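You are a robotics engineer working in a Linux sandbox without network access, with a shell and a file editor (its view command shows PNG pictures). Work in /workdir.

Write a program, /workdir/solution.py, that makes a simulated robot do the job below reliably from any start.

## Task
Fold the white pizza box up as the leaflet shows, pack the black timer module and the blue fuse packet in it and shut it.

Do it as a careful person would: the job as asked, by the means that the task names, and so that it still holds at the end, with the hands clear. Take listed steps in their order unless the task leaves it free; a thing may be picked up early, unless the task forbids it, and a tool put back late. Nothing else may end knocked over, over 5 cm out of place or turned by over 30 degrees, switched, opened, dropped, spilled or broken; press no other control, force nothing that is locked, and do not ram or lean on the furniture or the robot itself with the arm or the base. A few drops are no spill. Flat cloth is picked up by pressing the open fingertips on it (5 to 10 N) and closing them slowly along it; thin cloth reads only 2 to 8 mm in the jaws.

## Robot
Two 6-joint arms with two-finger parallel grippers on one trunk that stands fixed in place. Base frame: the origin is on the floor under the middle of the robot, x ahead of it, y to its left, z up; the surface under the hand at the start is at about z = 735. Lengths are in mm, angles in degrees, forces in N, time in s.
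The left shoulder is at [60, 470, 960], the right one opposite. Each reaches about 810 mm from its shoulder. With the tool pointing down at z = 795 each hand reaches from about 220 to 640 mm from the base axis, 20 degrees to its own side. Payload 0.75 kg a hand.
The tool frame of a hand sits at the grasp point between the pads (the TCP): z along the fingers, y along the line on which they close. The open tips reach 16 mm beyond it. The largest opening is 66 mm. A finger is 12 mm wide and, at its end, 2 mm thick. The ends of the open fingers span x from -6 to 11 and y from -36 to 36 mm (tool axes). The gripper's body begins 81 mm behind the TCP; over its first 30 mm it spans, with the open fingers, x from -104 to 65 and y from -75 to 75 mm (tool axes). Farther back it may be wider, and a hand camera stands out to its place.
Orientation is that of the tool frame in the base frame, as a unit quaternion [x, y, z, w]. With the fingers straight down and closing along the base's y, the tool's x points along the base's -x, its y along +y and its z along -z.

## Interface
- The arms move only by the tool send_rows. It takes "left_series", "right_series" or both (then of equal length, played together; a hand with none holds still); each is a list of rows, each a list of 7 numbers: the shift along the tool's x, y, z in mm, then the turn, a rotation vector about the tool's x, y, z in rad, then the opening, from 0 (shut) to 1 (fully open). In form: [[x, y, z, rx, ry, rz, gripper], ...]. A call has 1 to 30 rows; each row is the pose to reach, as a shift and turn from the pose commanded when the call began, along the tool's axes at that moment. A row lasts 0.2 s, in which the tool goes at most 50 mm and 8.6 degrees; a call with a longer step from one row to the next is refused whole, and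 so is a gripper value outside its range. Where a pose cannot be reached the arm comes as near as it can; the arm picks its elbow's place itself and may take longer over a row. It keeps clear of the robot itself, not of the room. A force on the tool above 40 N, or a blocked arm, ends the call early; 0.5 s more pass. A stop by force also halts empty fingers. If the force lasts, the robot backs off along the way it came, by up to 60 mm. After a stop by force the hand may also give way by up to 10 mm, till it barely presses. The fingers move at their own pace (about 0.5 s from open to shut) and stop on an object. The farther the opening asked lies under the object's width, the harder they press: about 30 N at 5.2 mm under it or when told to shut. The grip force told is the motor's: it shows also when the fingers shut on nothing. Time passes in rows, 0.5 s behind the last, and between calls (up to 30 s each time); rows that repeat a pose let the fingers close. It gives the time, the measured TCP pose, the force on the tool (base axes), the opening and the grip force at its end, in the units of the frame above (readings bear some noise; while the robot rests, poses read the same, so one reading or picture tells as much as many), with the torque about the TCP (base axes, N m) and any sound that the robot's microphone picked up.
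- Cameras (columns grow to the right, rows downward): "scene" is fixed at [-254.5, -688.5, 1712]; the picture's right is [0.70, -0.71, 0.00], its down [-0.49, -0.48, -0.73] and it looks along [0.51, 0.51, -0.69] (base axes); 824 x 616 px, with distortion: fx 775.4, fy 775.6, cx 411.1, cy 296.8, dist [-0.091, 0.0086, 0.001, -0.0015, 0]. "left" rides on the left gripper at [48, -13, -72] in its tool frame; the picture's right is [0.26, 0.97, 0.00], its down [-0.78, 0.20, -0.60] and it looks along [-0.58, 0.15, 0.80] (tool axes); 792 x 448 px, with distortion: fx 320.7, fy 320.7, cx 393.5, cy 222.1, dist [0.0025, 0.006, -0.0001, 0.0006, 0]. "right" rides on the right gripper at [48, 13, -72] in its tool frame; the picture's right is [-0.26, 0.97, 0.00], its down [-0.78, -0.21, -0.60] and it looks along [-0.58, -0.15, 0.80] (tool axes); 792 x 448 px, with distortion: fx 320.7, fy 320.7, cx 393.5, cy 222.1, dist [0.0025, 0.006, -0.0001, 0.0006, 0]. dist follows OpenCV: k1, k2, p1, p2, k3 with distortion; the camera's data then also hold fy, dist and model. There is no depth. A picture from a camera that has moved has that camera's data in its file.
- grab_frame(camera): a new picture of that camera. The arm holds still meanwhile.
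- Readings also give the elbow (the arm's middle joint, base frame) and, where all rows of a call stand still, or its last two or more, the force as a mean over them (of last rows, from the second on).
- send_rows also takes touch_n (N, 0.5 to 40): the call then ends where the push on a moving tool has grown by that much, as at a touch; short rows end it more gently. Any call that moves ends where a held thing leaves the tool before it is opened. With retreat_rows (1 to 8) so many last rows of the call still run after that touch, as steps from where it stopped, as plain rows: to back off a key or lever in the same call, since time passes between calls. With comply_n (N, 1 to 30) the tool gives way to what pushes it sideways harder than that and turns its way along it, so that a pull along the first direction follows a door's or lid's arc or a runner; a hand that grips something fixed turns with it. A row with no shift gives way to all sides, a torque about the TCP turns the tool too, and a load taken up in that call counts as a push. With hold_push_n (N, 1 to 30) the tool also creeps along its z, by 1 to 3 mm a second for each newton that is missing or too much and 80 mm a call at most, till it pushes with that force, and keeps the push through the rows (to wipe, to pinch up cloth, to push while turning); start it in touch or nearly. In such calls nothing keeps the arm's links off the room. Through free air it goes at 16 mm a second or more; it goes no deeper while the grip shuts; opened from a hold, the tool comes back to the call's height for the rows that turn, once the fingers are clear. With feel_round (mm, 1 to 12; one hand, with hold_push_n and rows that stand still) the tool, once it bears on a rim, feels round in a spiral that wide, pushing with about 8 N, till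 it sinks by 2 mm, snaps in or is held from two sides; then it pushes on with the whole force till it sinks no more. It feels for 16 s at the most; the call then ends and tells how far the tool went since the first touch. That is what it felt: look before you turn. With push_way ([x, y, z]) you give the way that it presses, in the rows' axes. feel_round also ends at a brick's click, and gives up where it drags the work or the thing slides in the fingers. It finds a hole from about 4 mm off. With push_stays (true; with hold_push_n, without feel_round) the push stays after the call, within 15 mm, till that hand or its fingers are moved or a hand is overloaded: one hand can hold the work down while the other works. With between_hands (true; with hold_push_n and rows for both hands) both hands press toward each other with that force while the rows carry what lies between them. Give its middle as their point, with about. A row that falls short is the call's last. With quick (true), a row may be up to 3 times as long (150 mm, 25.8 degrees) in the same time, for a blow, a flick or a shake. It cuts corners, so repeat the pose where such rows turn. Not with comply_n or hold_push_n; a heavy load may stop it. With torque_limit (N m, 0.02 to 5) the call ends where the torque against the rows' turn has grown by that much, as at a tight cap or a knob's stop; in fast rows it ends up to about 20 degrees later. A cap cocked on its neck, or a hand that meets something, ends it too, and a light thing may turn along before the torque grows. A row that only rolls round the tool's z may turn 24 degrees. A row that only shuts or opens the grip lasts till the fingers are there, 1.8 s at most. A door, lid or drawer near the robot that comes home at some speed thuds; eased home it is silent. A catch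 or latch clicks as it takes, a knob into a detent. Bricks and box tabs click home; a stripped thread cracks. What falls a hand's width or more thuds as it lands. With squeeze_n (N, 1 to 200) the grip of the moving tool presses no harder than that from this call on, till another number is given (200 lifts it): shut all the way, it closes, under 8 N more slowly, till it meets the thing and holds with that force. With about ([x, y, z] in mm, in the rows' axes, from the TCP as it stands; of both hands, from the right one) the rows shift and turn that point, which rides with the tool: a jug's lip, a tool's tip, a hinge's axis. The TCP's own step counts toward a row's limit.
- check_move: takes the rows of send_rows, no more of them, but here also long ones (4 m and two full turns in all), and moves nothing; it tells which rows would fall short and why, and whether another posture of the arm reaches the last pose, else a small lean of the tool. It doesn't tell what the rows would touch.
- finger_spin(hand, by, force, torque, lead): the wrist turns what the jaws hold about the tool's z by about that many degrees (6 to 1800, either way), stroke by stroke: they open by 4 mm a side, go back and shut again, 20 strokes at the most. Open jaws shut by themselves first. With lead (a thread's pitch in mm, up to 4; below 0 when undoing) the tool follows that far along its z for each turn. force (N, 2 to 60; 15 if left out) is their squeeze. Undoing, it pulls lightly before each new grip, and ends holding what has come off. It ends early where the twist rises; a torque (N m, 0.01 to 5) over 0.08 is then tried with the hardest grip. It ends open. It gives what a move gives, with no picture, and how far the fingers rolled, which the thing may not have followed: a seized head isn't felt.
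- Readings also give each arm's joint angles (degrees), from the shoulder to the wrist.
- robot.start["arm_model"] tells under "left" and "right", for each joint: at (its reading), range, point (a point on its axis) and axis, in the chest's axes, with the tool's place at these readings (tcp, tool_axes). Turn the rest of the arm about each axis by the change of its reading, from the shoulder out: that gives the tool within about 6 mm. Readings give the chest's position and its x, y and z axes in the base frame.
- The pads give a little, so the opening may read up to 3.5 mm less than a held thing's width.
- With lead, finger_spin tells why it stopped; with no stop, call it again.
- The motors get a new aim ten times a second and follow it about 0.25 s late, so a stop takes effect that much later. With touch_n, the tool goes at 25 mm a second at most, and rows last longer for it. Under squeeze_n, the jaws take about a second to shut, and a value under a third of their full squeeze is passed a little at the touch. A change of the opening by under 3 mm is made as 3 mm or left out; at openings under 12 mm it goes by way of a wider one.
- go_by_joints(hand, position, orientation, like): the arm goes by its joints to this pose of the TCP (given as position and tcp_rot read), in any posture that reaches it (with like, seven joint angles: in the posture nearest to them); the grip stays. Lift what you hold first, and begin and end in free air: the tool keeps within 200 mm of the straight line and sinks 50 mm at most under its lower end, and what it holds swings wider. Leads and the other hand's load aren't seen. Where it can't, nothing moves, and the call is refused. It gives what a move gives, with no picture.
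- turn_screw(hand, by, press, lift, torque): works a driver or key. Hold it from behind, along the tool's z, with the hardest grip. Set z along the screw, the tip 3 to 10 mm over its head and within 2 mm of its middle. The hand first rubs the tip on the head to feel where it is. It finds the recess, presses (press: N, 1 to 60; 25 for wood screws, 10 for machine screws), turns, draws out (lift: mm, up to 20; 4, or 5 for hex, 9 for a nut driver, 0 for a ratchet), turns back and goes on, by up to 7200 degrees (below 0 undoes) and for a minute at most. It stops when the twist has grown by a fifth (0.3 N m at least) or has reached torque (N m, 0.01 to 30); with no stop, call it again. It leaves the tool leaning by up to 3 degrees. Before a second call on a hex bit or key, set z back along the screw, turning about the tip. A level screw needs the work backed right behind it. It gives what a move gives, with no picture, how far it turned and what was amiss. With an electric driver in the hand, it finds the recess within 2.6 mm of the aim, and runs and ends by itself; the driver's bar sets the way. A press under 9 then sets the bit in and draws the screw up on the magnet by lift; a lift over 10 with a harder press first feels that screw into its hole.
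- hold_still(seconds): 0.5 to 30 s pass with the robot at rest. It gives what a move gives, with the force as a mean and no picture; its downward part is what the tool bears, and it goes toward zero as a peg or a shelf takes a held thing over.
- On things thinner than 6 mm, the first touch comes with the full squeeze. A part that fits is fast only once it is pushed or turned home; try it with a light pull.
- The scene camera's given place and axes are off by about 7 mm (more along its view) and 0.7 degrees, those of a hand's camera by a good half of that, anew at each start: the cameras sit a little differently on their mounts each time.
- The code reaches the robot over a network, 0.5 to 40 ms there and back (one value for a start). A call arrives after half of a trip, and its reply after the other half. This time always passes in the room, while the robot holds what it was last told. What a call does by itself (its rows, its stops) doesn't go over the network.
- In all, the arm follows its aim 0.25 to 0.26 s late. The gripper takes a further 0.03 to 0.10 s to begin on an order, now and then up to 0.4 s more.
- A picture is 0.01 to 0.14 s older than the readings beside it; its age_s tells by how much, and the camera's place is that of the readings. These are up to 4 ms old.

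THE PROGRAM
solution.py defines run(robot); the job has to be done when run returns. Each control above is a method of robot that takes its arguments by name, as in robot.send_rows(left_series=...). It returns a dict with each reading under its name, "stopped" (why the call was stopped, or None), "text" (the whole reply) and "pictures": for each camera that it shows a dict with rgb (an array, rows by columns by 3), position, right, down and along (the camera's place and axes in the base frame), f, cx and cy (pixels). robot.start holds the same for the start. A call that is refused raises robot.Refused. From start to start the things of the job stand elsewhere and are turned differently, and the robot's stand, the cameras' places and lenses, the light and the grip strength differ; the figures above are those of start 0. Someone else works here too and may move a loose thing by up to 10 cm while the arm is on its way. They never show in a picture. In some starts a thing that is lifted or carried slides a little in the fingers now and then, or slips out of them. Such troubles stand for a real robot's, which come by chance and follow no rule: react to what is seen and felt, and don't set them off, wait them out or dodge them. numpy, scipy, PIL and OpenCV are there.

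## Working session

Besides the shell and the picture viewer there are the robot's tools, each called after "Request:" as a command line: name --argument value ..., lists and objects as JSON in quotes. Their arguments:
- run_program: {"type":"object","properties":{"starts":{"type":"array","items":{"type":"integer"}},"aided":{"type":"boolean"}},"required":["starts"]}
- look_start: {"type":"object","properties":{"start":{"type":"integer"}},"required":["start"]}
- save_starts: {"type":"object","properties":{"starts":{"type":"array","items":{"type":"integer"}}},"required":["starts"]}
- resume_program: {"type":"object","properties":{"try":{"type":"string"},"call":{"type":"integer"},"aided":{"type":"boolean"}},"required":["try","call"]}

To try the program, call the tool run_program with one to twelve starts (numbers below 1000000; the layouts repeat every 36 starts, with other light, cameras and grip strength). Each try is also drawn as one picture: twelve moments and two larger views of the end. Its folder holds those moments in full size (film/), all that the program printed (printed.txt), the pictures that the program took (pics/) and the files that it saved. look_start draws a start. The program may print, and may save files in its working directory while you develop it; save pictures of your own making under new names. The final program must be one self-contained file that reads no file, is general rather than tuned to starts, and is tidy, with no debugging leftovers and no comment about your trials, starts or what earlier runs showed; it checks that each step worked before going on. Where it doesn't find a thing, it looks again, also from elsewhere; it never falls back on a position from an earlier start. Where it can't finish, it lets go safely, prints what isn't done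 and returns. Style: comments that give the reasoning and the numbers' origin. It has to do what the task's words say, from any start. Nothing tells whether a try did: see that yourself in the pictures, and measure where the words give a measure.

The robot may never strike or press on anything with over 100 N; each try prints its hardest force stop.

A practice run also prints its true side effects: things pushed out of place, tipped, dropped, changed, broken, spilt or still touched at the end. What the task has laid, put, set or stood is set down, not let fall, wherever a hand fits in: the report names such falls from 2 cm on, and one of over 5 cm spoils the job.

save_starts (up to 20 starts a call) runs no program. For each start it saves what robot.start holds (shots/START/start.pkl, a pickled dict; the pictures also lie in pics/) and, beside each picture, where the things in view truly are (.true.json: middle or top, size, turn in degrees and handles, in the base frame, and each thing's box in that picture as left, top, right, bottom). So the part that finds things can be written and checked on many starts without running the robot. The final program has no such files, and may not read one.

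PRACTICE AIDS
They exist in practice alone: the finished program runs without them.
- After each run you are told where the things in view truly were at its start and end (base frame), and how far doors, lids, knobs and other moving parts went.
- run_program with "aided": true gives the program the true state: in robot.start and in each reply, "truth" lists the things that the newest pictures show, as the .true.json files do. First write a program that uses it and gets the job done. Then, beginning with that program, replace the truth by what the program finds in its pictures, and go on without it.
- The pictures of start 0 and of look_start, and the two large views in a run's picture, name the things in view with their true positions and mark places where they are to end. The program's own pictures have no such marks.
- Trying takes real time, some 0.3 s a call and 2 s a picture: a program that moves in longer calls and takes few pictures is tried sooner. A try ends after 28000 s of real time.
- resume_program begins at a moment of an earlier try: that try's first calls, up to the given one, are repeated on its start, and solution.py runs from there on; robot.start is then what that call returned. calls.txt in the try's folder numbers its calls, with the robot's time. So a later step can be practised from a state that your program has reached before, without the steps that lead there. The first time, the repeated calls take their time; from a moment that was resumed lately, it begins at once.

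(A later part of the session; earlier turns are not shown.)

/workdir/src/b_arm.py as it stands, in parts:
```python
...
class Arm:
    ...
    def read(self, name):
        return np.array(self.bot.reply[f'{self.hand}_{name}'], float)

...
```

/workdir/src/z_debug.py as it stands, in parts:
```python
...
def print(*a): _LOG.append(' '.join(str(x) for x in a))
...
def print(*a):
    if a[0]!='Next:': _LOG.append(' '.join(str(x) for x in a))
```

```bash
cd /workdir && cat sum.py && cat mk.sh && wc -l src/*.py && cat exp.py && ls
```

```text
#!/usr/bin/env python3
"""sum.py RUN [starts]: one paragraph per try."""
import sys,glob,re
SH={'side':'si','front ear':'fe','back ear':'be','wing':'wi','flap':'fl','front':'fr','back':'ba','lid':'li'}
for d in sorted(glob.glob(f'/workdir/runs/{sys.argv[1]}_*')):
    if sys.argv[2:] and d.split('start')[-1] not in sys.argv[2:]: continue
    out=[];cur=None;last=None
    try: L=open(d+'/log.txt').read().split('\n')
    except OSError: print(d,'no log');continue
    for l in L:
        if m:=re.match(r"STEP (\w+) (.*?) (-?\d+) \['(.)",l): cur=('step',m[1],m[2],m[3],m[4])
        elif m:=re.match(r'slide \[(.*?)\] (-?\d+) (.*)',l): cur=('move',[float(x) for x in m[1].split()],m[2],'S' if m[3].count('(')>3 else 'D')
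        elif l.startswith('Trying'): out.append('!!'+re.sub(r'\(the readings.*|stopped in |the force on the tool passed its limit at |; the commanded.*','',l[14:])[:75]+'!!')
        elif 'heard' in l: out.append('<'+l.split('heard')[1].strip()+'>')
        elif l.startswith('    find') and float(l.split()[3])>10: out.append('nofind')
        elif l.startswith('  look') and '|' in l:
            A=dict(re.findall(r'(\S+)=(-?\d+)',l));p=[float(x) for x in l.split('|[')[1].split(']')[0].split()];n=l.split()[1]
            d3=[p[0]-last[0],p[1]-last[1],(p[2]-last[2]+180)%360-180] if last else [0,0,0];P='%.0f,%.0f,%.0f'%tuple(p)
            if cur is None: out.append(f'@{P}')
            elif cur[0]=='move':
                e=[a-b for a,b in zip(d3,cur[1])];err=(e[0]**2+e[1]**2+(2.5*e[2])**2)**.5
                out.append(f'{cur[3]}>{P}'+(f'(miss {err:.0f}/{(cur[1][0]**2+cur[1][1]**2+(2.5*cur[1][2])**2)**.5:.0f})' if err>9 else ''))
            else:
                k=SH.get(cur[2].rstrip('+-'),'')+(cur[2][-1] if cur[2][-1] in '+-' else '');v=A.get(k,'0') if k else ''
                if cur[1]=='roll': v='/'.join(A.get(x,'0') for x in('fr','to','in'))
                if cur[1] in('raise','shut'): v='/'.join(A.get(x,'0') for x in('ba','li','fl','wi-','wi+'))
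                if cur[1]=='tip' and k=='fr' or cur[1]=='fold' and k=='si+': v+='(s%s,%s)'%(A.get('si-',0),A.get('si+',0))
                mv=(d3[0]**2+d3[1]**2+(2.5*d3[2])**2)**.5
                out.append(f"{cur[1][:4] if cur[1]!='ear' else ''}{k}[{cur[3]}{cur[4]}]={v}"+(f'(moved {mv:.0f})' if mv>12 else '')+(f'#{n}' if cur[1] in('roll','raise','pack','shut') else ''))
            if 'BAD' in l or 'LOST' in l: out.append(f'{{#{n} '+re.sub(r' +',' ',l.split(' off ')[-1] if ' off ' in l else 'LOST')+'}')
            cur=None;last=p
        elif re.match(r'\S*(Trouble|Error|Enough)',l): out.append('END '+l[:100])
        elif l.startswith('-- stage'): T=l[3:]
    print('==',d.split('_')[-1],' '.join(out),'|',locals().get('T',''))
#!/bin/bash
cd /workdir; cat src/[a-y]_*.py src/z_debug.py ${1:-exp.py} > solution.py; python3 -m py_compile solution.py
    82 src/a_math.py
   383 src/b_arm.py
   139 src/c_box.py
   275 src/d_vision.py
   344 src/e_room.py
   147 src/f_plan.py
   700 src/g_steps.py
   118 src/j_job.py
   128 src/z_debug.py
  2316 total
__pycache__
ana.py
cam.py
dry.py
exp.py
fit0.py
fit1.py
fit2.py
fit3.py
geo0.py
gv.py
idk.py
idk2.py
idk3.py
idk4.py
kin.py
lg.sh
lib.py
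lib0.py
log.txt
mk.sh
mont.py
pics
py
rec.pkl
rec.py
res.py
runs
shots
sl.sh
solution.py
src
src_041
src_044
src_048
src_049
src_051
src_052
src_053
start0
sum.py
tmp
top.py
true_poses.npy
```

```bash
cd /workdir && cat src/a_math.py src/b_arm.py
```

```text
"""Fold the pizza box as the leaflet shows, pack the timer and the fuse packet, and shut it.

The hand cameras are first calibrated, together with the arms, on the flat blank. From then on the
program repeats one cycle: look, fit a hinged model of the box to the pictures, take the first step
of the leaflet that is still missing, slide the box to where both arms reach it, and do that step.
Lengths are in mm, angles in degrees, forces in N. The box's own axes are u (across), v (from the
front wall toward the lid) and h (up from the table).
"""
import re
from contextlib import suppress
from itertools import product

import cv2
import numpy as np
from scipy.ndimage import distance_transform_edt, map_coordinates, maximum_filter1d
from scipy.optimize import least_squares
from scipy.sparse import coo_matrix
from scipy.sparse.csgraph import dijkstra
from scipy.spatial.distance import cdist
from scipy.spatial.transform import Rotation

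X, Y, Z = np.eye(3)
TABLE = 735.
norm = np.linalg.norm


class Trouble(Exception):
    """A move or a look did not go as planned."""


def unit(v):
    return v / norm(v, axis=-1, keepdims=True)


def sind(a):
    return np.sin(np.radians(a))


def cosd(a):
    return np.cos(np.radians(a))


def atand(y, x):
    return np.degrees(np.arctan2(y, x))


def wrap(a):
    return (a + 180) % 360 - 180


def rmat(degrees):
    """Matrix of a rotation vector given in degrees."""
    return Rotation.from_rotvec(np.radians(degrees)).as_matrix()


def rvec(R):
    return np.degrees(Rotation.from_matrix(R).as_rotvec())


def Ry(a):
    return rmat(np.multiply.outer(a, Y))


def Rz(a):
    return rmat(np.multiply.outer(a, Z))


def frame(z, y):
    """Tool axes with the fingers along z that close as nearly along y as they can."""
    z = unit(z)
    y = unit(y - z * (y @ z))
    return np.column_stack([np.cross(y, z), y, z])


def leaning(way, tilt, y):
    """Tool axes with the fingers pointing down and, by `tilt`, along the level direction `way`."""
    return frame(way * sind(tilt) - Z * cosd(tilt), y)


def steps(start, end, size):
    """Evenly spaced values after `start` up to `end`, no more than `size` apart."""
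    return np.linspace(start, end, int(abs(end - start) / size) + 2)[1:]


# ---------------------------------------------------------------- the arms
# Link lengths and joint ranges are those of robot.start["arm_model"]; its third joint is fixed.
SHOULDER = {'left': np.array([60., 470, 960]), 'right': np.array([60., -470, 960])}
SIGN = {'left': -1, 'right': 1}
UPPER_ARM, FOREARM, HAND = np.array([59.5, 0, 300]), 300., 200.
LIMITS = np.array([[-170, -100, 6, -170, 0, -170], [170, 68, 174, 170, 120, 170]])
REACH = 588.    # shoulder to wrist; nearer to the full 605 the arm can no longer press
# The hand cameras' places and axes in the tool frame, as the pictures' own data give them.
MOUNT = {'left': (np.array([48.15, -12.8, -72.4]), rmat([-31.17, -24.01, 72.39])),
         'right': (np.array([48.2, 12.83, -73.5]), rmat([-25.67, -33.43, 100.87]))}
GIVE = np.array([.8, .25, .3, 1., .8, 3.])    # degrees that each joint yields per N m
OPEN = 66.
AMPLE = 25.    # more room than this is no better


def finger(side, width=OPEN):
    """Middle of the end of a finger's inner face, in the tool frame."""
    return np.array([3.25, side * width / 2, 15.9])


TIP = finger(0)


def low_corner(R):
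    """Where the shut fingertips, 10 by 3 mm at their end, touch a level surface."""
    corners = TIP + np.array([[x, y, 0] for x in (-5, 5) for y in (-1.5, 1.5)])
    height = corners @ R[2]
    return corners[height < height.min() + .2].mean(0)


def chain(hand, q):
    """Tool position and axes for six joint angles, and each joint's axis and a point on it."""
    s, shoulder = SIGN[hand], SHOULDER[hand]
    waist, lift, bend, roll, pitch, spin = rmat(np.array([s * Z, Y, Y, s * Z, Y, s * Z]) * q[:, None])
    elbow = shoulder + waist @ lift @ UPPER_ARM
    fore = waist @ lift @ bend
    wrist = elbow + FOREARM * fore[:, 2]
    R = fore @ roll @ pitch @ spin
    axes = np.array([s * Z, waist[:, 1], waist[:, 1], s * fore[:, 2], (fore @ roll)[:, 1], s * R[:, 2]])
    return wrist + HAND * R[:, 2], R, axes, np.array([shoulder, shoulder, elbow, wrist, wrist, wrist])


def solve(hand, p, R):
    """Elbow-up joint angles for any array of tool poses, and the reach that each needs."""
    d = p - HAND * R[..., 2] - SHOULDER[hand]
    reach, upper, kink = norm(d, axis=-1), norm(UPPER_ARM), atand(UPPER_ARM[0], UPPER_ARM[2])
    span = np.clip(reach, 50, upper + FOREARM - .5)
    waist = atand(d[..., 1], d[..., 0])
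    lift = atand(np.hypot(d[..., 0], d[..., 1]), d[..., 2]) - kink
    lift -= np.degrees(np.arccos((upper ** 2 + span ** 2 - FOREARM ** 2) / (2 * upper * span)))
    bend = 180 + kink - np.degrees(np.arccos((upper ** 2 + FOREARM ** 2 - span ** 2) / (2 * upper * FOREARM)))
    cw, sw, cp, sp = (f(a)[..., None] for a in (waist, lift + bend) for f in (cosd, sind))
    out = cw * R[..., 0, :] + sw * R[..., 1, :]
    mx, my, mz = cp * out - sp * R[..., 2, :], cw * R[..., 1, :] - sw * R[..., 0, :], sp * out + cp * R[..., 2, :]
    roll, spin = atand(my[..., 2], mx[..., 2]), atand(mz[..., 1], -mz[..., 0])
    pitch = np.degrees(np.arccos(np.clip(mz[..., 2], -1, 1)))
    s = SIGN[hand]
    return np.stack([s * waist, lift, bend, s * roll, pitch, s * spin], -1), reach


def joint_room(hand, p, R):
    """How far, in mm or degrees, each of an array of strokes stays inside reach and joint ranges,
    less a little for a wrist that has to turn far."""
    q, reach = solve(hand, p, R)
    q = np.unwrap(q, period=360, axis=-2)
    room = np.minimum(REACH - reach, np.minimum(q - LIMITS[0], LIMITS[1] - q).min(-1) - 8).min(-1)
    return np.minimum(room, AMPLE) - (np.abs(q[..., 3]) / 20 + np.abs(q[..., 5]) / 50).mean(-1)


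# Balls (x, y, z, radius; tool frame) that cover the gripper's rail, motor, camera and wrist,
# and one finger, whose y counts from its inner face.
BODY = np.array([(x, y, -93, 20) for x in (-17, 17) for y in (-58, -29, 0, 29, 58)] + [
    (-82, 0, -120, 30), (-45, 0, -130, 22), (50, 0, -77, 22), (0, 0, -130, 30), (0, 0, -168, 32), (0, 0, -200, 36)], float)
FINGER = np.array([(0, 12, -55, 24), (1, 6, -28, 16), (2, 3, -8, 11)], float)


def hand_balls(p, R, width):
    fingers = FINGER + [0, width / 2, 0, 0]
    balls = np.vstack([BODY, fingers, fingers * [1, -1, 1, 1]])
    balls[:, :3] = p + balls[:, :3] @ R.T
    return balls


def gaps(A, B):
    """Least distance between each of the sets of balls A and each of the sets B."""
    b = B.reshape(-1, 4)
    return np.array([((cdist(a[:, :3], b[:, :3]) - a[:, 3:]).min(0) - b[:, 3]).reshape(B.shape[:2]).min(1, initial=99) for a in A])


class Pose:
    """Put the tool's point `at` on `point`, with these axes and this opening, and push with `load`."""

    def __init__(self, point, R, at=TIP, width=0., load=np.zeros(3)):
        self.point, self.R, self.at, self.width, self.load = point, R, at, width, load
        self.p = point - R @ at

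    def but(self, shift=0., **changes):
        given = dict(point=self.point + shift, R=self.R, at=self.at, width=self.width, load=self.load)
        return Pose(**{**given, **changes})

    def slack(self, shift=0., **changes):
        return self.but(shift, load=np.zeros(3), **changes)

    def balls(self):
        return hand_balls(self.p, self.R, self.width)


class Arm:
    """One arm, commanded in true poses.

    The readings are off by fixed errors, held in `cal`: six joint offsets, the camera mount's shift
    and turn, and the shoulder's shift and tilt.
    """

    def __init__(self, bot, hand):
        self.bot, self.hand, self.cal = bot, hand, np.zeros(17)
        self.forget()

    def read(self, name):
        return np.array(self.bot.reply[f'{self.hand}_{name}'], float)

    @property
    def q(self):
        return np.delete(self.read('joint angles'), 2)

    @property
    def width(self):
        return float(self.read('grip_width'))

    def tool(self, q=None, cal=None):
        """True position and axes of the tool at these joint readings."""
        q, cal = self.q if q is None else q, self.cal if cal is None else cal
        p, R = chain(self.hand, q + cal[:6])[:2]
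        tilt, shoulder = rmat([*cal[15:], 0]), SHOULDER[self.hand]
        return shoulder + cal[12:15] + tilt @ (p - shoulder), tilt @ R

    def camera(self, q=None, cal=None):
        cal = self.cal if cal is None else cal
        (p, R), (place, axes) = self.tool(q, cal), MOUNT[self.hand]
        return p + R @ (place + cal[6:9]), R @ rmat(cal[9:12]) @ axes

    def balls(self, poses):
        """For each pose, balls that cover the hand and the front half of the forearm."""
        out = []
        for pose in poses:
            elbow, wrist = chain(self.hand, self.joints_for(pose))[3][2:4]
            out.append(np.vstack([pose.balls(), [[*(wrist + (elbow - wrist) * t), 36] for t in (.15, .3, .45)]]))
        return np.array(out)

    def point(self, at=TIP):
        p, R = self.tool()
        return p + R @ at

    def short(self):
        return norm(self.point(self.goal.at) - self.goal.point)

    def joints_for(self, pose, like=None):
        tilt, shoulder = rmat([*self.cal[15:], 0]), SHOULDER[self.hand]
        q = solve(self.hand, shoulder + tilt.T @ (pose.p - self.cal[12:15] - shoulder), tilt.T @ pose.R)[0] - self.cal[:6]
        if like is None:
            return q
        wrists = like + wrap(np.array([q, q * [1, 1, 1, 1, -1, 1] + [0, 0, 0, 180, -2 * self.cal[4], 180]]) - like)
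        return wrists[np.abs(wrists - like).sum(1).argmin()]

    def aim(self, q, pose):
        """Joint aims that bring the soft arm to q under its weight and load, and each joint's friction lag.

        The factors are degrees per metre of lever, fitted to the readings of moves through free air.
        """
        p, R, axes, points = chain(self.hand, q)

        def lever(x):
            return np.cross(axes, (x - points) / 1000)
        elbow, wrist, hand = (-lever(x)[:, 2] for x in (points[2], points[3], points[3] + R @ [-25, 0, 100]))
        sag = elbow * [0, 1.44, 0, 0, 0, 0] + wrist * [0, -.2, 1.05, 0, 0, 0] + hand * [0, 2, 1, 6.2, 3.3, 0]
        lag = np.array([.25, .18 + 1.15 * abs(hand[1]), .5, .16, .18, .33])
        return q - sag + GIVE * (lever(p + R @ pose.at) @ pose.load), lag

    def forget(self):
        """Take the arm's present pose as its goal."""
        self.goal = Pose(self.point(), self.tool()[1], TIP, self.width)
        self.last_aim = self.aim(self.q, self.goal)[0]
        self.heading, self.trim = np.zeros(6), np.zeros(6)
        self.sent = chain(self.hand, self.last_aim)[:2]

    def commands(self, poses):
        """The poses to command, in the frame of the readings; each joint is led by its friction lag."""
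        out, q = [(*self.sent, self.goal.width)], self.q
        for pose in poses:
            q = self.joints_for(pose, q)
            aim, lag = self.aim(q, pose)
            self.heading = np.clip(self.heading + (aim - self.last_aim) / .08, -1, 1)
            self.last_aim, self.goal = aim, pose
            out.append((*chain(self.hand, aim + lag * self.heading + self.trim)[:2], pose.width))
        return out

    def rows(self, commands):
        (p0, R0), self.sent = self.sent, commands[-1][:2]
        return [[*(R0.T @ (p - p0)).tolist(), *np.radians(rvec(R0.T @ R)).tolist(), float(np.clip(width / OPEN, 0, 1))]
                for p, R, width in commands]

    def settle(self):
        """Nudge the joints that friction has left short, till the point is within 1 mm of its goal.
        More than 12 N is not friction but something in the way."""
        for _ in range(3):
            if self.short() < 1 or norm(self.read('ft_force')) > 12:
                return
            error = self.joints_for(self.goal, self.q) - self.q
            off = np.abs(error) > .09
            self.trim += np.where(off & (np.sign(error) * self.heading > .9), np.clip(error, -.5, .5), 0)
            self.heading = np.where(off, np.sign(error), self.heading)
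            Path(self).wait(1).play()

    def pinch(self, pose, squeeze):
        Path(self).through([pose]).wait(2).play(squeeze_n=squeeze)
        if self.width < .7:    # card reads 1.5 mm or more
            raise Trouble('there is no card between the fingers')


class Path(list):
    """Poses for one arm, one for each row of 0.2 s."""

    def __init__(self, arm):
        super().__init__()
        self.arm = arm

    @property
    def end(self):
        return self[-1] if self else self.arm.goal

    def through(self, poses):
        self.extend(poses)
        return self

    def wait(self, rows):
        return self.through([self.end] * rows)

    def to(self, pose, rows=None):
        """Straight to a pose, by default at 25 mm and 5.5 degrees a row."""
        start = self.end
        a, turn = start.p + start.R @ pose.at, rvec(start.R.T @ pose.R)
        rows = rows or 1 + int(max(norm(pose.point - a) / 25, norm(turn) / 5.5))
        return self.through(Pose(a + (pose.point - a) * t, start.R @ rmat(turn * t), pose.at, pose.width,
                                 start.load + (pose.load - start.load) * t) for t in np.arange(1, rows + 1) / rows)

    def by(self, shift, rows=None, **changes):
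        return self.to(self.end.slack(shift, **changes), rows)

    def relax(self):
        return self.by(0, 2)

    def over(self, pose, height):
        """Up to `height`, across by the joints, and down. The wrist turns at the end of the way that is
        nearer to the arm's own side, where it has room."""
        arm = self.arm
        arm.trim[:] = 0
        a, b = (x.slack(Z * max(0, TABLE + height - (x.p + x.R @ TIP)[2])) for x in (self.end, pose))
        if a.p[2] > self.end.p[2] + 1:
            self.to(a)
        q0, q1 = arm.q, arm.joints_for(b)
        for passed in (*self[::4], a):    # the wrist may have turned far on the path so far
            q0 = arm.joints_for(passed, q0)
        early = (a.p[1] - b.p[1]) * SIGN[arm.hand] < 0
        rows = 1 + int(max(norm(b.p - a.p) / 36, np.abs(q1 - q0)[3:].max() / 5.5))
        for t in np.arange(1, rows + 1) / rows:
            wrist = min(1, t / .75) if early else max(0, (t - .25) / .75)
            p, R = arm.tool(q0 + (q1 - q0) * np.repeat([t, wrist], 3))
            self.append(Pose(p + Z * max(0, a.p[2] + (b.p[2] - a.p[2]) * t - p[2]), R, np.zeros(3), pose.width))
        return self.to(pose.slack())

    def play(self, *others, **options):
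        self.arm.bot.play([path for path in (self, *others) if path], **options)


class Bot:
    ROWS = 30    # the most that one call takes

    def __init__(self, robot):
        self.robot, self.reply, self.heard = robot, dict(robot.start), ''
        self.arms = self.left, self.right = Arm(self, 'left'), Arm(self, 'right')
        self.restate()

    def other(self, arm):
        return self.right if arm is self.left else self.left

    def call(self, control, **arguments):
        try:
            reply = getattr(self.robot, control)(**arguments)
        except self.robot.Refused as refusal:
            raise Trouble(f'{control} was refused: {refusal}')
        self.reply.update(reply)
        self.heard += str(reply.get('heard', ''))
        return reply

    def hold(self, seconds):
        self.call('hold_still', seconds=seconds)

    def restate(self):
        """Rows count from the commanded pose, which is unknown at the start and after a stop, so set it anew.
        A stop meanwhile resets both arms again."""
        for _ in range(4):
            stopped = False
            for arm in self.arms:
                try:
                    stopped |= bool(self.call('go_by_joints', hand=arm.hand, position=arm.sent[0].tolist(),
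                                              orientation=Rotation.from_matrix(arm.sent[1]).as_quat().tolist(),
                                              like=np.insert(arm.q, 2, 0).tolist()).get('stopped'))
                except Trouble:
                    arm.sent = arm.read('position'), Rotation.from_quat(arm.read('tcp_rot')).as_matrix()
            if not stopped:
                return

    def spacing(self, paths):
        """Distance between the arms for each pose of the left one and each of the right one."""
        own = {path.arm: path for path in paths}
        return gaps(*(arm.balls([arm.goal, *own.get(arm, ())]) for arm in self.arms))

    def routes(self, goals, height):
        """Ways for arms to their goals, the quickest first, each with the room that it has to spare.
        One arm may wait for the other, or both may go round by their own sides."""
        for wide in (0, 60, 130):
            paths = [Path(arm) for arm in self.arms]
            for arm, path in zip(self.arms, paths):
                if arm in goals and wide:
                    side, lift = -SIGN[arm.hand] * wide * Y, max(0, TABLE + height - path.end.point[2])
                    path.by(Z * lift).by(side).over(goals[arm].slack(side + Z * max(0, TABLE + height - goals[arm].point[2])), height)
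                if arm in goals:
                    path.over(goals[arm], height)
            spacing, rows = self.spacing(paths), np.arange(sum(map(len, paths)) + 1)
            for waits in ((0, 0), (7, 0), (0, 7), (len(paths[1]), 0), (0, len(paths[0]))):
                least = spacing[tuple(np.clip(rows - wait, 0, len(path)) for wait, path in zip(waits, paths))].min()
                yield (least - min(20, spacing[0, 0] - 1, spacing[-1, -1] - 1),
                       [Path(path.arm).wait(wait).through(path).wait(1) for wait, path in zip(waits, paths) if path])

    def travel(self, goals, height):
        """Take arms to their goals in free air, 20 mm apart if they can: the robot's own check lets the hands touch."""
        options = []
        for spare, paths in self.routes(goals, height):
            options.append((spare, paths))
            if spare > 0:
                break
        self.play(max(options, key=lambda option: option[0])[1])
        if any(arm.short() > 10 for arm in goals):
            self.restate()

    def keep_apart(self, paths):
        """The hands themselves touch when the balls that cover them are 2 mm apart or less."""
        spacing = self.spacing(paths)
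        return spacing[tuple(np.minimum(np.arange(max(spacing.shape)), n - 1) for n in spacing.shape)].min() >= min(3, spacing[0, 0] - 1)

    def play(self, paths, laden=False, **options):
        """Play paths together, with rows split where they would exceed the robot's 50 mm or 8.6 degrees."""
        if not self.keep_apart(paths):
            raise Trouble('the arms would touch')
        length = max(map(len, paths), default=0)
        coarse = {path.arm: path.arm.commands(path.wait(length - len(path))) for path in paths}
        fine = {arm: [] for arm in coarse}
        for i in range(length):
            moves = {arm: (c[i + 1][0] - c[i][0], rvec(c[i][1].T @ c[i + 1][1])) for arm, c in coarse.items()}
            parts = 1 + int(max(max(norm(shift) / 46, norm(turn) / 8) for shift, turn in moves.values()))
            for arm, (shift, turn) in moves.items():
                (p, R, _), width = coarse[arm][i], coarse[arm][i + 1][2]
                fine[arm] += [(p + shift * t, R @ rmat(turn * t), width) for t in np.arange(1, parts + 1) / parts]
        done, length = 0, max(map(len, fine.values()), default=0)
        while done < length:
            series = {f'{arm.hand}_series': arm.rows(commands[done:done + self.ROWS]) for arm, commands in fine.items()}
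            reply = self.call('send_rows', **series, **options)
            faults = [text for key, text in reply.items() if 'out of reach' in key or key == 'stopped' and text]
            if not faults:
                done += self.ROWS
            elif len(faults) == 1 and 'left the tool' in faults[0] and not laden:
                # Card that slides off a finger stops the call too, which matters only to a laden hand.
                done += min(int(re.search(r'row (\d+)', faults[0])[1]), length - done)
                for arm, commands in fine.items():
                    arm.sent = commands[done - 1][:2]
                self.restate()
            else:
                for arm in self.arms:
                    arm.forget()
                self.restate()
                raise Trouble(faults[0])
```

```bash
cd /workdir && cat src/j_job.py src/z_debug.py
```

```text
# ---------------------------------------------------------------- the job
def leaflet(box):
    """The stages of the job in the leaflet's order. Within a stage the first step that is missing comes next."""
    near, far = '-+' if cosd(box.place[2]) > 0 else '+-'
    s = {'-': -1, '+': 1}
    return [
        [Lift('side' + near, 'side' + far), Lift('side' + far, 'side' + near),
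         *(Fold('side' + tag, [(-u * s[tag], v) for v in (0, 35, -35) for u in (15, 35)], 148, 78, 86.) for tag in (near, far))],
        [Ear('front', far), Ear('front', near)],
        [Ear('back', near), Ear('back', far)],
        [Tip('front', (0, -88)), Roll()],
        # The flap is left springy, at about 55 degrees: its push on the front wall is what keeps the lid shut.
        [Tip('flap', (0, 238)), Fold('flap', [(0, 140), (0, 125), (-40, 130), (40, 130)], 97, 42, 54.)],
        [*(Tip('wing' + tag, (106 * s[tag], 175), 0) for tag in (near, far)),
         *(Fold('wing' + tag, [(-u * s[tag], v) for u, v in ((20, 140), (10, 160), (-10, 130), (45, 135))], 161, 88, 97.)
           for tag in (far, near))],
        # What is already folded is checked once more, since it cannot be mended with the lid up.
        [Roll(), Ear('back', near), Ear('back', far), Raise()],
        [Pack(good, u) for good, u in zip(goods(), (-33, 39))],
        [Raise(), Shut()]]


class Job:
    def __init__(self, robot):
        self.bot = Bot(robot)
        self.eyes = Eyes(self.bot)
        self.stages = leaflet(self.eyes.box)

    def attempt(self, action, *arguments):
        """Do something, and get the hands out of it if it goes wrong."""
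        try:
            action(*arguments)
            return True
        except Exception as trouble:
            print('That went wrong:', trouble)
            self.let_go()
            return False

    def let_go(self):
        """Open the fingers of the hands that are down at the work and draw them back, or else straight up one by one."""
        for arms, back in ((self.bot.arms, 30), (self.bot.arms[:1], 0), (self.bot.arms[1:], 0), (self.bot.arms[:1], 0)):
            paths = [Path(arm).by(0, 4, width=min(arm.width + 14, OPEN)) for arm in arms if arm.point()[2] < TABLE + 130]
            with suppress(Trouble):
                self.bot.play([path.by(-path.end.R[:, 2] * back).by(Z * 50) for path in paths], squeeze_n=200)
                if back:
                    return

    def look(self, result=()):
        if not any(self.attempt(self.eyes.look, dict(result), rank) for rank in range(5)):
            raise Trouble('the box was not found again')

    def move_box(self, coming):
        """Bring the box to a place that suits the coming steps, in as few strokes as the arms allow."""
        eyes = self.eyes
        goal, promised = best_place(eyes.room, eyes.box, coming)
        for _ in range(12):
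            off = norm(difference(PLACES[goal], eyes.box.place) * SLIDE_MM)
            if off < 8 or off < 35 and coming[0].plan(eyes)[0] > min(promised - 3, 6) and eyes.lies_well():
                return
            before, route = routes(eyes.room, eyes.box)[1], [goal]
            while before[route[-1]] >= 0:
                route.append(before[route[-1]])
            kind, moves = Draw if has_handle(eyes.box) else Slide, []
            route = [i for i in route if norm(difference(PLACES[i], eyes.box.place) * SLIDE_MM) < kind.longest] or [route[-1]]
            for target in dict.fromkeys(route[int(part * (len(route) - 1))] for part in (0, .3, .5, .7, .85)):
                moves.append(kind(eyes.room, eyes.box, difference(PLACES[target], eyes.box.place)))
                if moves[-1].score > 4:
                    break
            move = max(moves, key=lambda m: m.score)
            if move.score < -10:
                return
            self.attempt(move.perform, eyes)
            self.look()

    def finish(self, stage, later):
        eyes, placed = self.eyes, False
        while missing := [step for step in stage if not step.done(eyes.box)]:
            step = missing[0]
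            score, *plan = step.plan(eyes)
            if not placed and (score < 3 or not eyes.lies_well()):
                self.move_box(missing + later)
                placed = True
                continue
            step.tries, placed = step.tries + 1, False
            if step.tries > 7:
                raise Trouble(f'the step "{step}" did not work')
            if score > -15:
                print('Next:', step)
                self.attempt(step.perform, eyes, *plan)
                self.look(step.result)

    def work(self):
        self.eyes.calibrate()
        self.look()
        self.stages = leaflet(self.eyes.box)
        while len(self.stages) > 1:
            self.finish(self.stages[0], sum(self.stages[1:], []))
            del self.stages[0]
        self.finish(self.stages[0], [])
        # The lid has to stay shut by itself.
        self.bot.hold(10)
        self.look()
        self.finish(self.stages[0], [])

    def missing(self):
        return dict.fromkeys(str(step) for stage in self.stages for step in stage if not step.done(self.eyes.box))


def run(robot):
    job = Job(robot)
    try:
        job.work()
        print('The box is folded, packed and shut.')
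    except Exception as trouble:
        job.let_go()
        print(f'Stopped, since {trouble}. Not done: {", ".join(job.missing()) or "the last check"}.')

# ---------------- practice-only helpers
import builtins,traceback,pickle
np.set_printoptions(precision=1,suppress=True,linewidth=200)
_LOG=[];_REC=[];_N=[0];TRUTH={}
def print(*a): _LOG.append(' '.join(str(x) for x in a))
class _Spy:
    def __init__(s,r): s._r=r;s.start=r.start;s.Refused=r.Refused;_tr(r.start)
    def __getattr__(s,k):
        f=getattr(s._r,k)
        def g(**kw):
            _N[0]+=1
            r=f(**kw);_tr(r)
            if r.get('stopped'): print('  [stopped]',_N[0],r['stopped'][:140])
            for a,b in r.items():
                if 'reach' in a or 'sound' in a or not a.startswith(('left','right','time','chest','taken','stop','text','pictures','truth','hardest','the ')): print('  [key]',_N[0],a[:12],str(b)[:130])
            for l in r['text'].split('\n'):
                if not l.startswith(('left','right','time','chest','taken','stop','hardest','heard')): print('  [txt]',_N[0],l[:140])
            _REC.append((k,kw,{a:b for a,b in r.items() if a not in('pictures','text')}))
            return r
        return g
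def _tr(r):
    for e in r.get('truth') or []: TRUTH[e['name'].replace('white pizza box ','')]=dict(e,n=_N[0])
TN={'white pizza box':('base',0,0),'front wall':('front',0,-83.2),'wall top':('top',0,-108.2),'inner wall':('inner',0,-132.5),'back wall':('back',0,83.3),'lid':('lid',0,161.3),'lid flap':('flap',0,234.9)}
for w,s,t in(('left',-1,'-'),('right',1,'+')):
    TN.update({w+' side':('side'+t,s*113.2,0),w+' front ear':('front ear'+t,s*113,-85.3),w+' back ear':('back ear'+t,s*113,82.6),w+' lid wing':('wing'+t,s*102.7,164)})
def true_box():
    last=max(e['n'] for e in TRUTH.values());b=TRUTH['white pizza box']
    box=Box((*b['centre'][:2],b['yaw']),{TN[n][0]:e['now'] for n,e in TRUTH.items() if n in TN and 'now' in e})
    use=[n for n,e in TRUTH.items() if n in TN and e['n']>=last-1]
    def res(x):
        R,t=box.but(place=x).frames();return np.concatenate([(t[NAMES.index(TN[n][0])]+R[NAMES.index(TN[n][0])]@[*TN[n][1:],0]-TRUTH[n]['centre'])[:2] for n in use]+[(x-box.place)*.05])
    return box.but(place=least_squares(res,box.place,loss='soft_l1').x)
def short(n): return (''.join(w[0] for w in n.split()) if ' ' in n else n[:2])+(n[-1] if n[-1] in '+-' else '')
def angles(b=None):
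    b=b or true_box();return f'#{_N[0]} '+' '.join(f"{short(n)}={a:.0f}" for n,a in b.angle.items() if abs(a)>=1.5)+f" |{b.place}"

import time,base64,zlib
STATE=dict(marks={},gauge=None);RESUME=None;OVERRIDE=False;_T0=time.time()
def mine():
    t=true_box();a,b=STATE['gauge'];return t.but(place=[*(b.origin+b.R@a.R.T@(t.origin-a.origin))[:2],wrap(t.place[2]+b.place[2]-a.place[2])])
def off(box,t):
    last=max(e['n'] for e in TRUTH.values());fresh={TN[n][0] for n,e in TRUTH.items() if n in TN and e['n']>=last-1}
    d=difference(box.place,t.place);da={n:box.angle[n]-t.angle[n] for n in NAMES if n in fresh}
    return d,da,f'off {d} '+' '.join(f'{short(n)}{a:+.0f}' for n,a in da.items() if abs(a)>2.5)
_track=track
def track(views,box,result,*a):
    n=_N[0]-len(views);STATE['marks'][n]=(box.place,box.angle,dict(result),STATE.get('stage',0));t0=time.process_time()
    b=_track(views,box,result,*a)
    if not TRUTH: print('  look',n,angles(b) if b else None);return b
    t=mine();STATE.setdefault('truth',{})[n]=(t.place,t.angle)
    if b:
        d,da,text=off(b,t);c,e=agreement(views,b);bad=norm(d*SLIDE_MM)>6 or max(abs(a) for n,a in da.items() if n not in('top','inner'))>7
        print('  look',n,angles(t).split(' ',1)[1],text,f'{c.sum():.0f}/{e.sum()} {time.process_time()-t0:.1f}s','BAD'*int(bad))
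    else: print('  look',n,angles(t),'LOST')
    return t if OVERRIDE and (not b or bad) else b
_glance=Eyes.glance
def glance(self,arm,*a,**k):
    before=self.box;view=self.view;vs=[]
    self.view=lambda c:(vs.append(view(c)),vs[0])[1]
    try: _glance(self,arm,*a,**k)
    finally:
        del self.view;c,e=agreement(vs,self.box);STATE.setdefault('glances',{})[_N[0]]=(before.place,before.angle,a)
        print('    glance',_N[0],arm.hand,f'{c.sum():.0f}/{e.sum()}',difference(self.box.place,before.place),off(self.box,mine())[2] if TRUTH else '')
Eyes.glance=glance
def main(robot):
    if RESUME: _N[0]=RESUME[0]
    J=Job(robot);E=J.eyes;first=0
    if RESUME:
        STATE.update(pickle.loads(zlib.decompress(base64.b64decode(RESUME[1]))));E.room=Room.__new__(Room);E.room.__dict__.update(STATE['room'])
        if STATE.get('g'): STATE['gauge']=[Box(p) for p in STATE['g']]
        for a,c in zip(J.bot.arms,STATE['cal']): a.cal=c;a.forget()
        J.bot.restate();place,angle,result,first=STATE['marks'][RESUME[0]];E.box=Box(place,angle);STATE['stage']=first
    else:
        E.calibrate();STATE.update(cal=[a.cal for a in J.bot.arms],room=E.room.__dict__,place=E.box.place);result={}
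        if TRUTH: STATE['gauge']=true_box(),E.box;STATE['g']=[b.place for b in STATE['gauge']]
    J.look(result);stages=leaflet(Box(STATE['place']))
    for i in range(first,min(len(stages),LAST+1)):
        STATE['stage']=i;J.finish(stages[i],sum(stages[i+1:],[]));print(f"-- stage {i} done, robot {J.bot.reply['time_s']:.0f} s, real {time.time()-_T0:.0f} s")
    J.bot.hold(10);J.look()
    if LAST>8: J.finish(stages[-1],[]);print('-- all done')
LAST=99
class Enough(Exception): pass
def fine(cls,rows=3,stop=True):
    old=cls.run;eng=cls.engage
    def engage(self,*a): eng(self,*a);Bot.ROWS=rows
    def run(self):
        try: old(self)
        except Trouble as t:
            print('trouble',t)
            if not stop: raise
        finally: Bot.ROWS=30
        if stop: raise Enough
    cls.run=run;cls.engage=engage
def run(robot):
    try: main(_Spy(robot))
    except Exception: print(traceback.format_exc()[-900:]);builtins.print(traceback.format_exc()[-200:])
    open('log.txt','w').write('\n'.join(_LOG).replace('np.float64','')+'\n');pickle.dump(_REC,open('rec.pkl','wb'));STATE['gauge']=None;pickle.dump(STATE,open('state.pkl','wb'))
_settle=Arm.settle
def settle(self):
    _settle(self)
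    if self.short()>3 or norm(self.read('ft_force'))>12: print('    short',_N[0],round(self.short(),1),self.read('ft_force'))
Arm.settle=settle
def _wrap(cls,name,before=None,after=None):
    old=getattr(cls,name)
    def new(self,*a,**k):
        if before: before(self,*a)
        r=old(self,*a,**k)
        if after: after(self,r,*a)
        return r
    setattr(cls,name,new)
_wrap(Step,'perform',lambda s,e,*plan:print('STEP',s,round(s._score),list(plan)))
_wrap(Step,'plan',after=lambda s,r,*a:setattr(s,'_score',r[0]))
for _c in(Slide,Draw): _wrap(_c,'perform',lambda m,e:print('slide',m.move,round(m.score),m.ways,m.hand))
_wrap(Good,'match',after=lambda g,r,*a:setattr(g,'_best',max(r[0],getattr(g,'_best',0))))
_wrap(Good,'find',lambda g,*a:setattr(g,'_best',0),lambda g,r,*a:print('    find',_N[0],g.name,r,round(g._best,2),g.foot,g.yaw))
_wrap(Eyes,'fit_arms',after=lambda e,r,shots:len(shots)>10 and print('misfit',np.round(r,1),e.box.place))
_wrap(Shut,'steer',after=lambda s,r,*a:print('    steer',round(r,1),*(x@s.box.R[:,1:] for x in s.extra.values())))
_bp=best_place
def best_place(*a):
    r=_bp(*a);print('goal',PLACES[r[0]],round(r[1]));return r
def attempt(self,action,*a):
    try: action(*a);return True
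    except Exception as t:
        print('Trying again:',t if isinstance(t,Trouble) else 'BUG '+traceback.format_exc()[-600:]);self.let_go();return False
Job.attempt=attempt
def print(*a):
    if a[0]!='Next:': _LOG.append(' '.join(str(x) for x in a))
```

```bash
cd /workdir && sed -i "s/elif l.startswith('    find') and float(l.split()\[3\])>10/elif l.startswith('    find') and ' False ' in l/" sum.py && cat src/[a-y]_*.py > tmp/final.py && python3 -m pyflakes tmp/final.py; ./mk.sh; cp -r src src_055; wc -l solution.py
```

```text
2316 solution.py
python3.13: No module named pyflakes
```

```bash
cd /workdir && cat > tmp/lint.py <<'E'
import ast,builtins,symtable,sys,re
src=open(sys.argv[1]).read();top=symtable.symtable(src,'x','exec');G={s.get_name() for s in top.get_symbols() if s.is_assigned() or s.is_imported() or s.is_namespace()}
used=set()
def go(t):
    for s in t.get_symbols():
        if s.is_global() and s.is_referenced():
            used.add(s.get_name())
            if s.get_name() not in G and not hasattr(builtins,s.get_name()): print('undefined',s.get_name(),t.get_name(),t.get_lineno())
        if t.get_type()=='function' and s.is_local() and not s.is_referenced() and not s.is_parameter() and s.get_name()!='_' and not any(s.get_name() in c.get_identifiers() for c in t.get_children()): print('unused local',s.get_name(),t.get_name(),t.get_lineno())
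    for c in t.get_children(): go(c)
go(top);print('unused globals',G-used)
T=ast.parse(src);attrs={n.attr for n in ast.walk(T) if isinstance(n,ast.Attribute) and isinstance(n.ctx,ast.Load)}
for c in ast.walk(T):
    if isinstance(c,ast.ClassDef):
        for f in c.body:
            if isinstance(f,ast.FunctionDef) and f.name not in attrs and not f.name.startswith('__'): print('unused method',c.name,f.name)
st={n.attr for n in ast.walk(T) if isinstance(n,ast.Attribute) and isinstance(n.ctx,ast.Store)};print('stored never read',st-attrs)
defs={f.name for c in ast.walk(T) if isinstance(c,ast.ClassDef) for f in c.body if isinstance(f,ast.FunctionDef)}|{t.id for c in ast.walk(T) if isinstance(c,ast.ClassDef) for f in c.body if isinstance(f,ast.Assign) for x in f.targets for t in ast.walk(x) if isinstance(t,ast.Name)}
sa={n.attr for n in ast.walk(T) if isinstance(n,ast.Attribute) and isinstance(n.ctx,ast.Load) and isinstance(n.value,ast.Name) and n.value.id in('self','eyes','bot','arm','box','room','good')};print('read never defined',sa-st-defs)
print('longest line',max(map(len,src.split('\n'))))
E
python3 tmp/lint.py tmp/final.py
```

```text
unused local b gaps 168
unused local elbow balls 226
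unused local wrist balls 226
unused local p0 rows 281
unused local R0 rows 281
unused local p play 435
unused local R play 435
unused local width play 435
unused local i panel_points 518
unused local place lookouts 1091
unused local axes lookouts 1091
unused local part genexpr 1237
unused local last gaps_to 1245
unused local u __init__ 1491
unused local v __init__ 1491
unused local s __init__ 1491
unused local flat work 1502
unused local square reach 1804
unused globals {'_', 'j', 'run'}
stored never read {'across'}
read never defined {'extend', 'append'}
longest line 153
```

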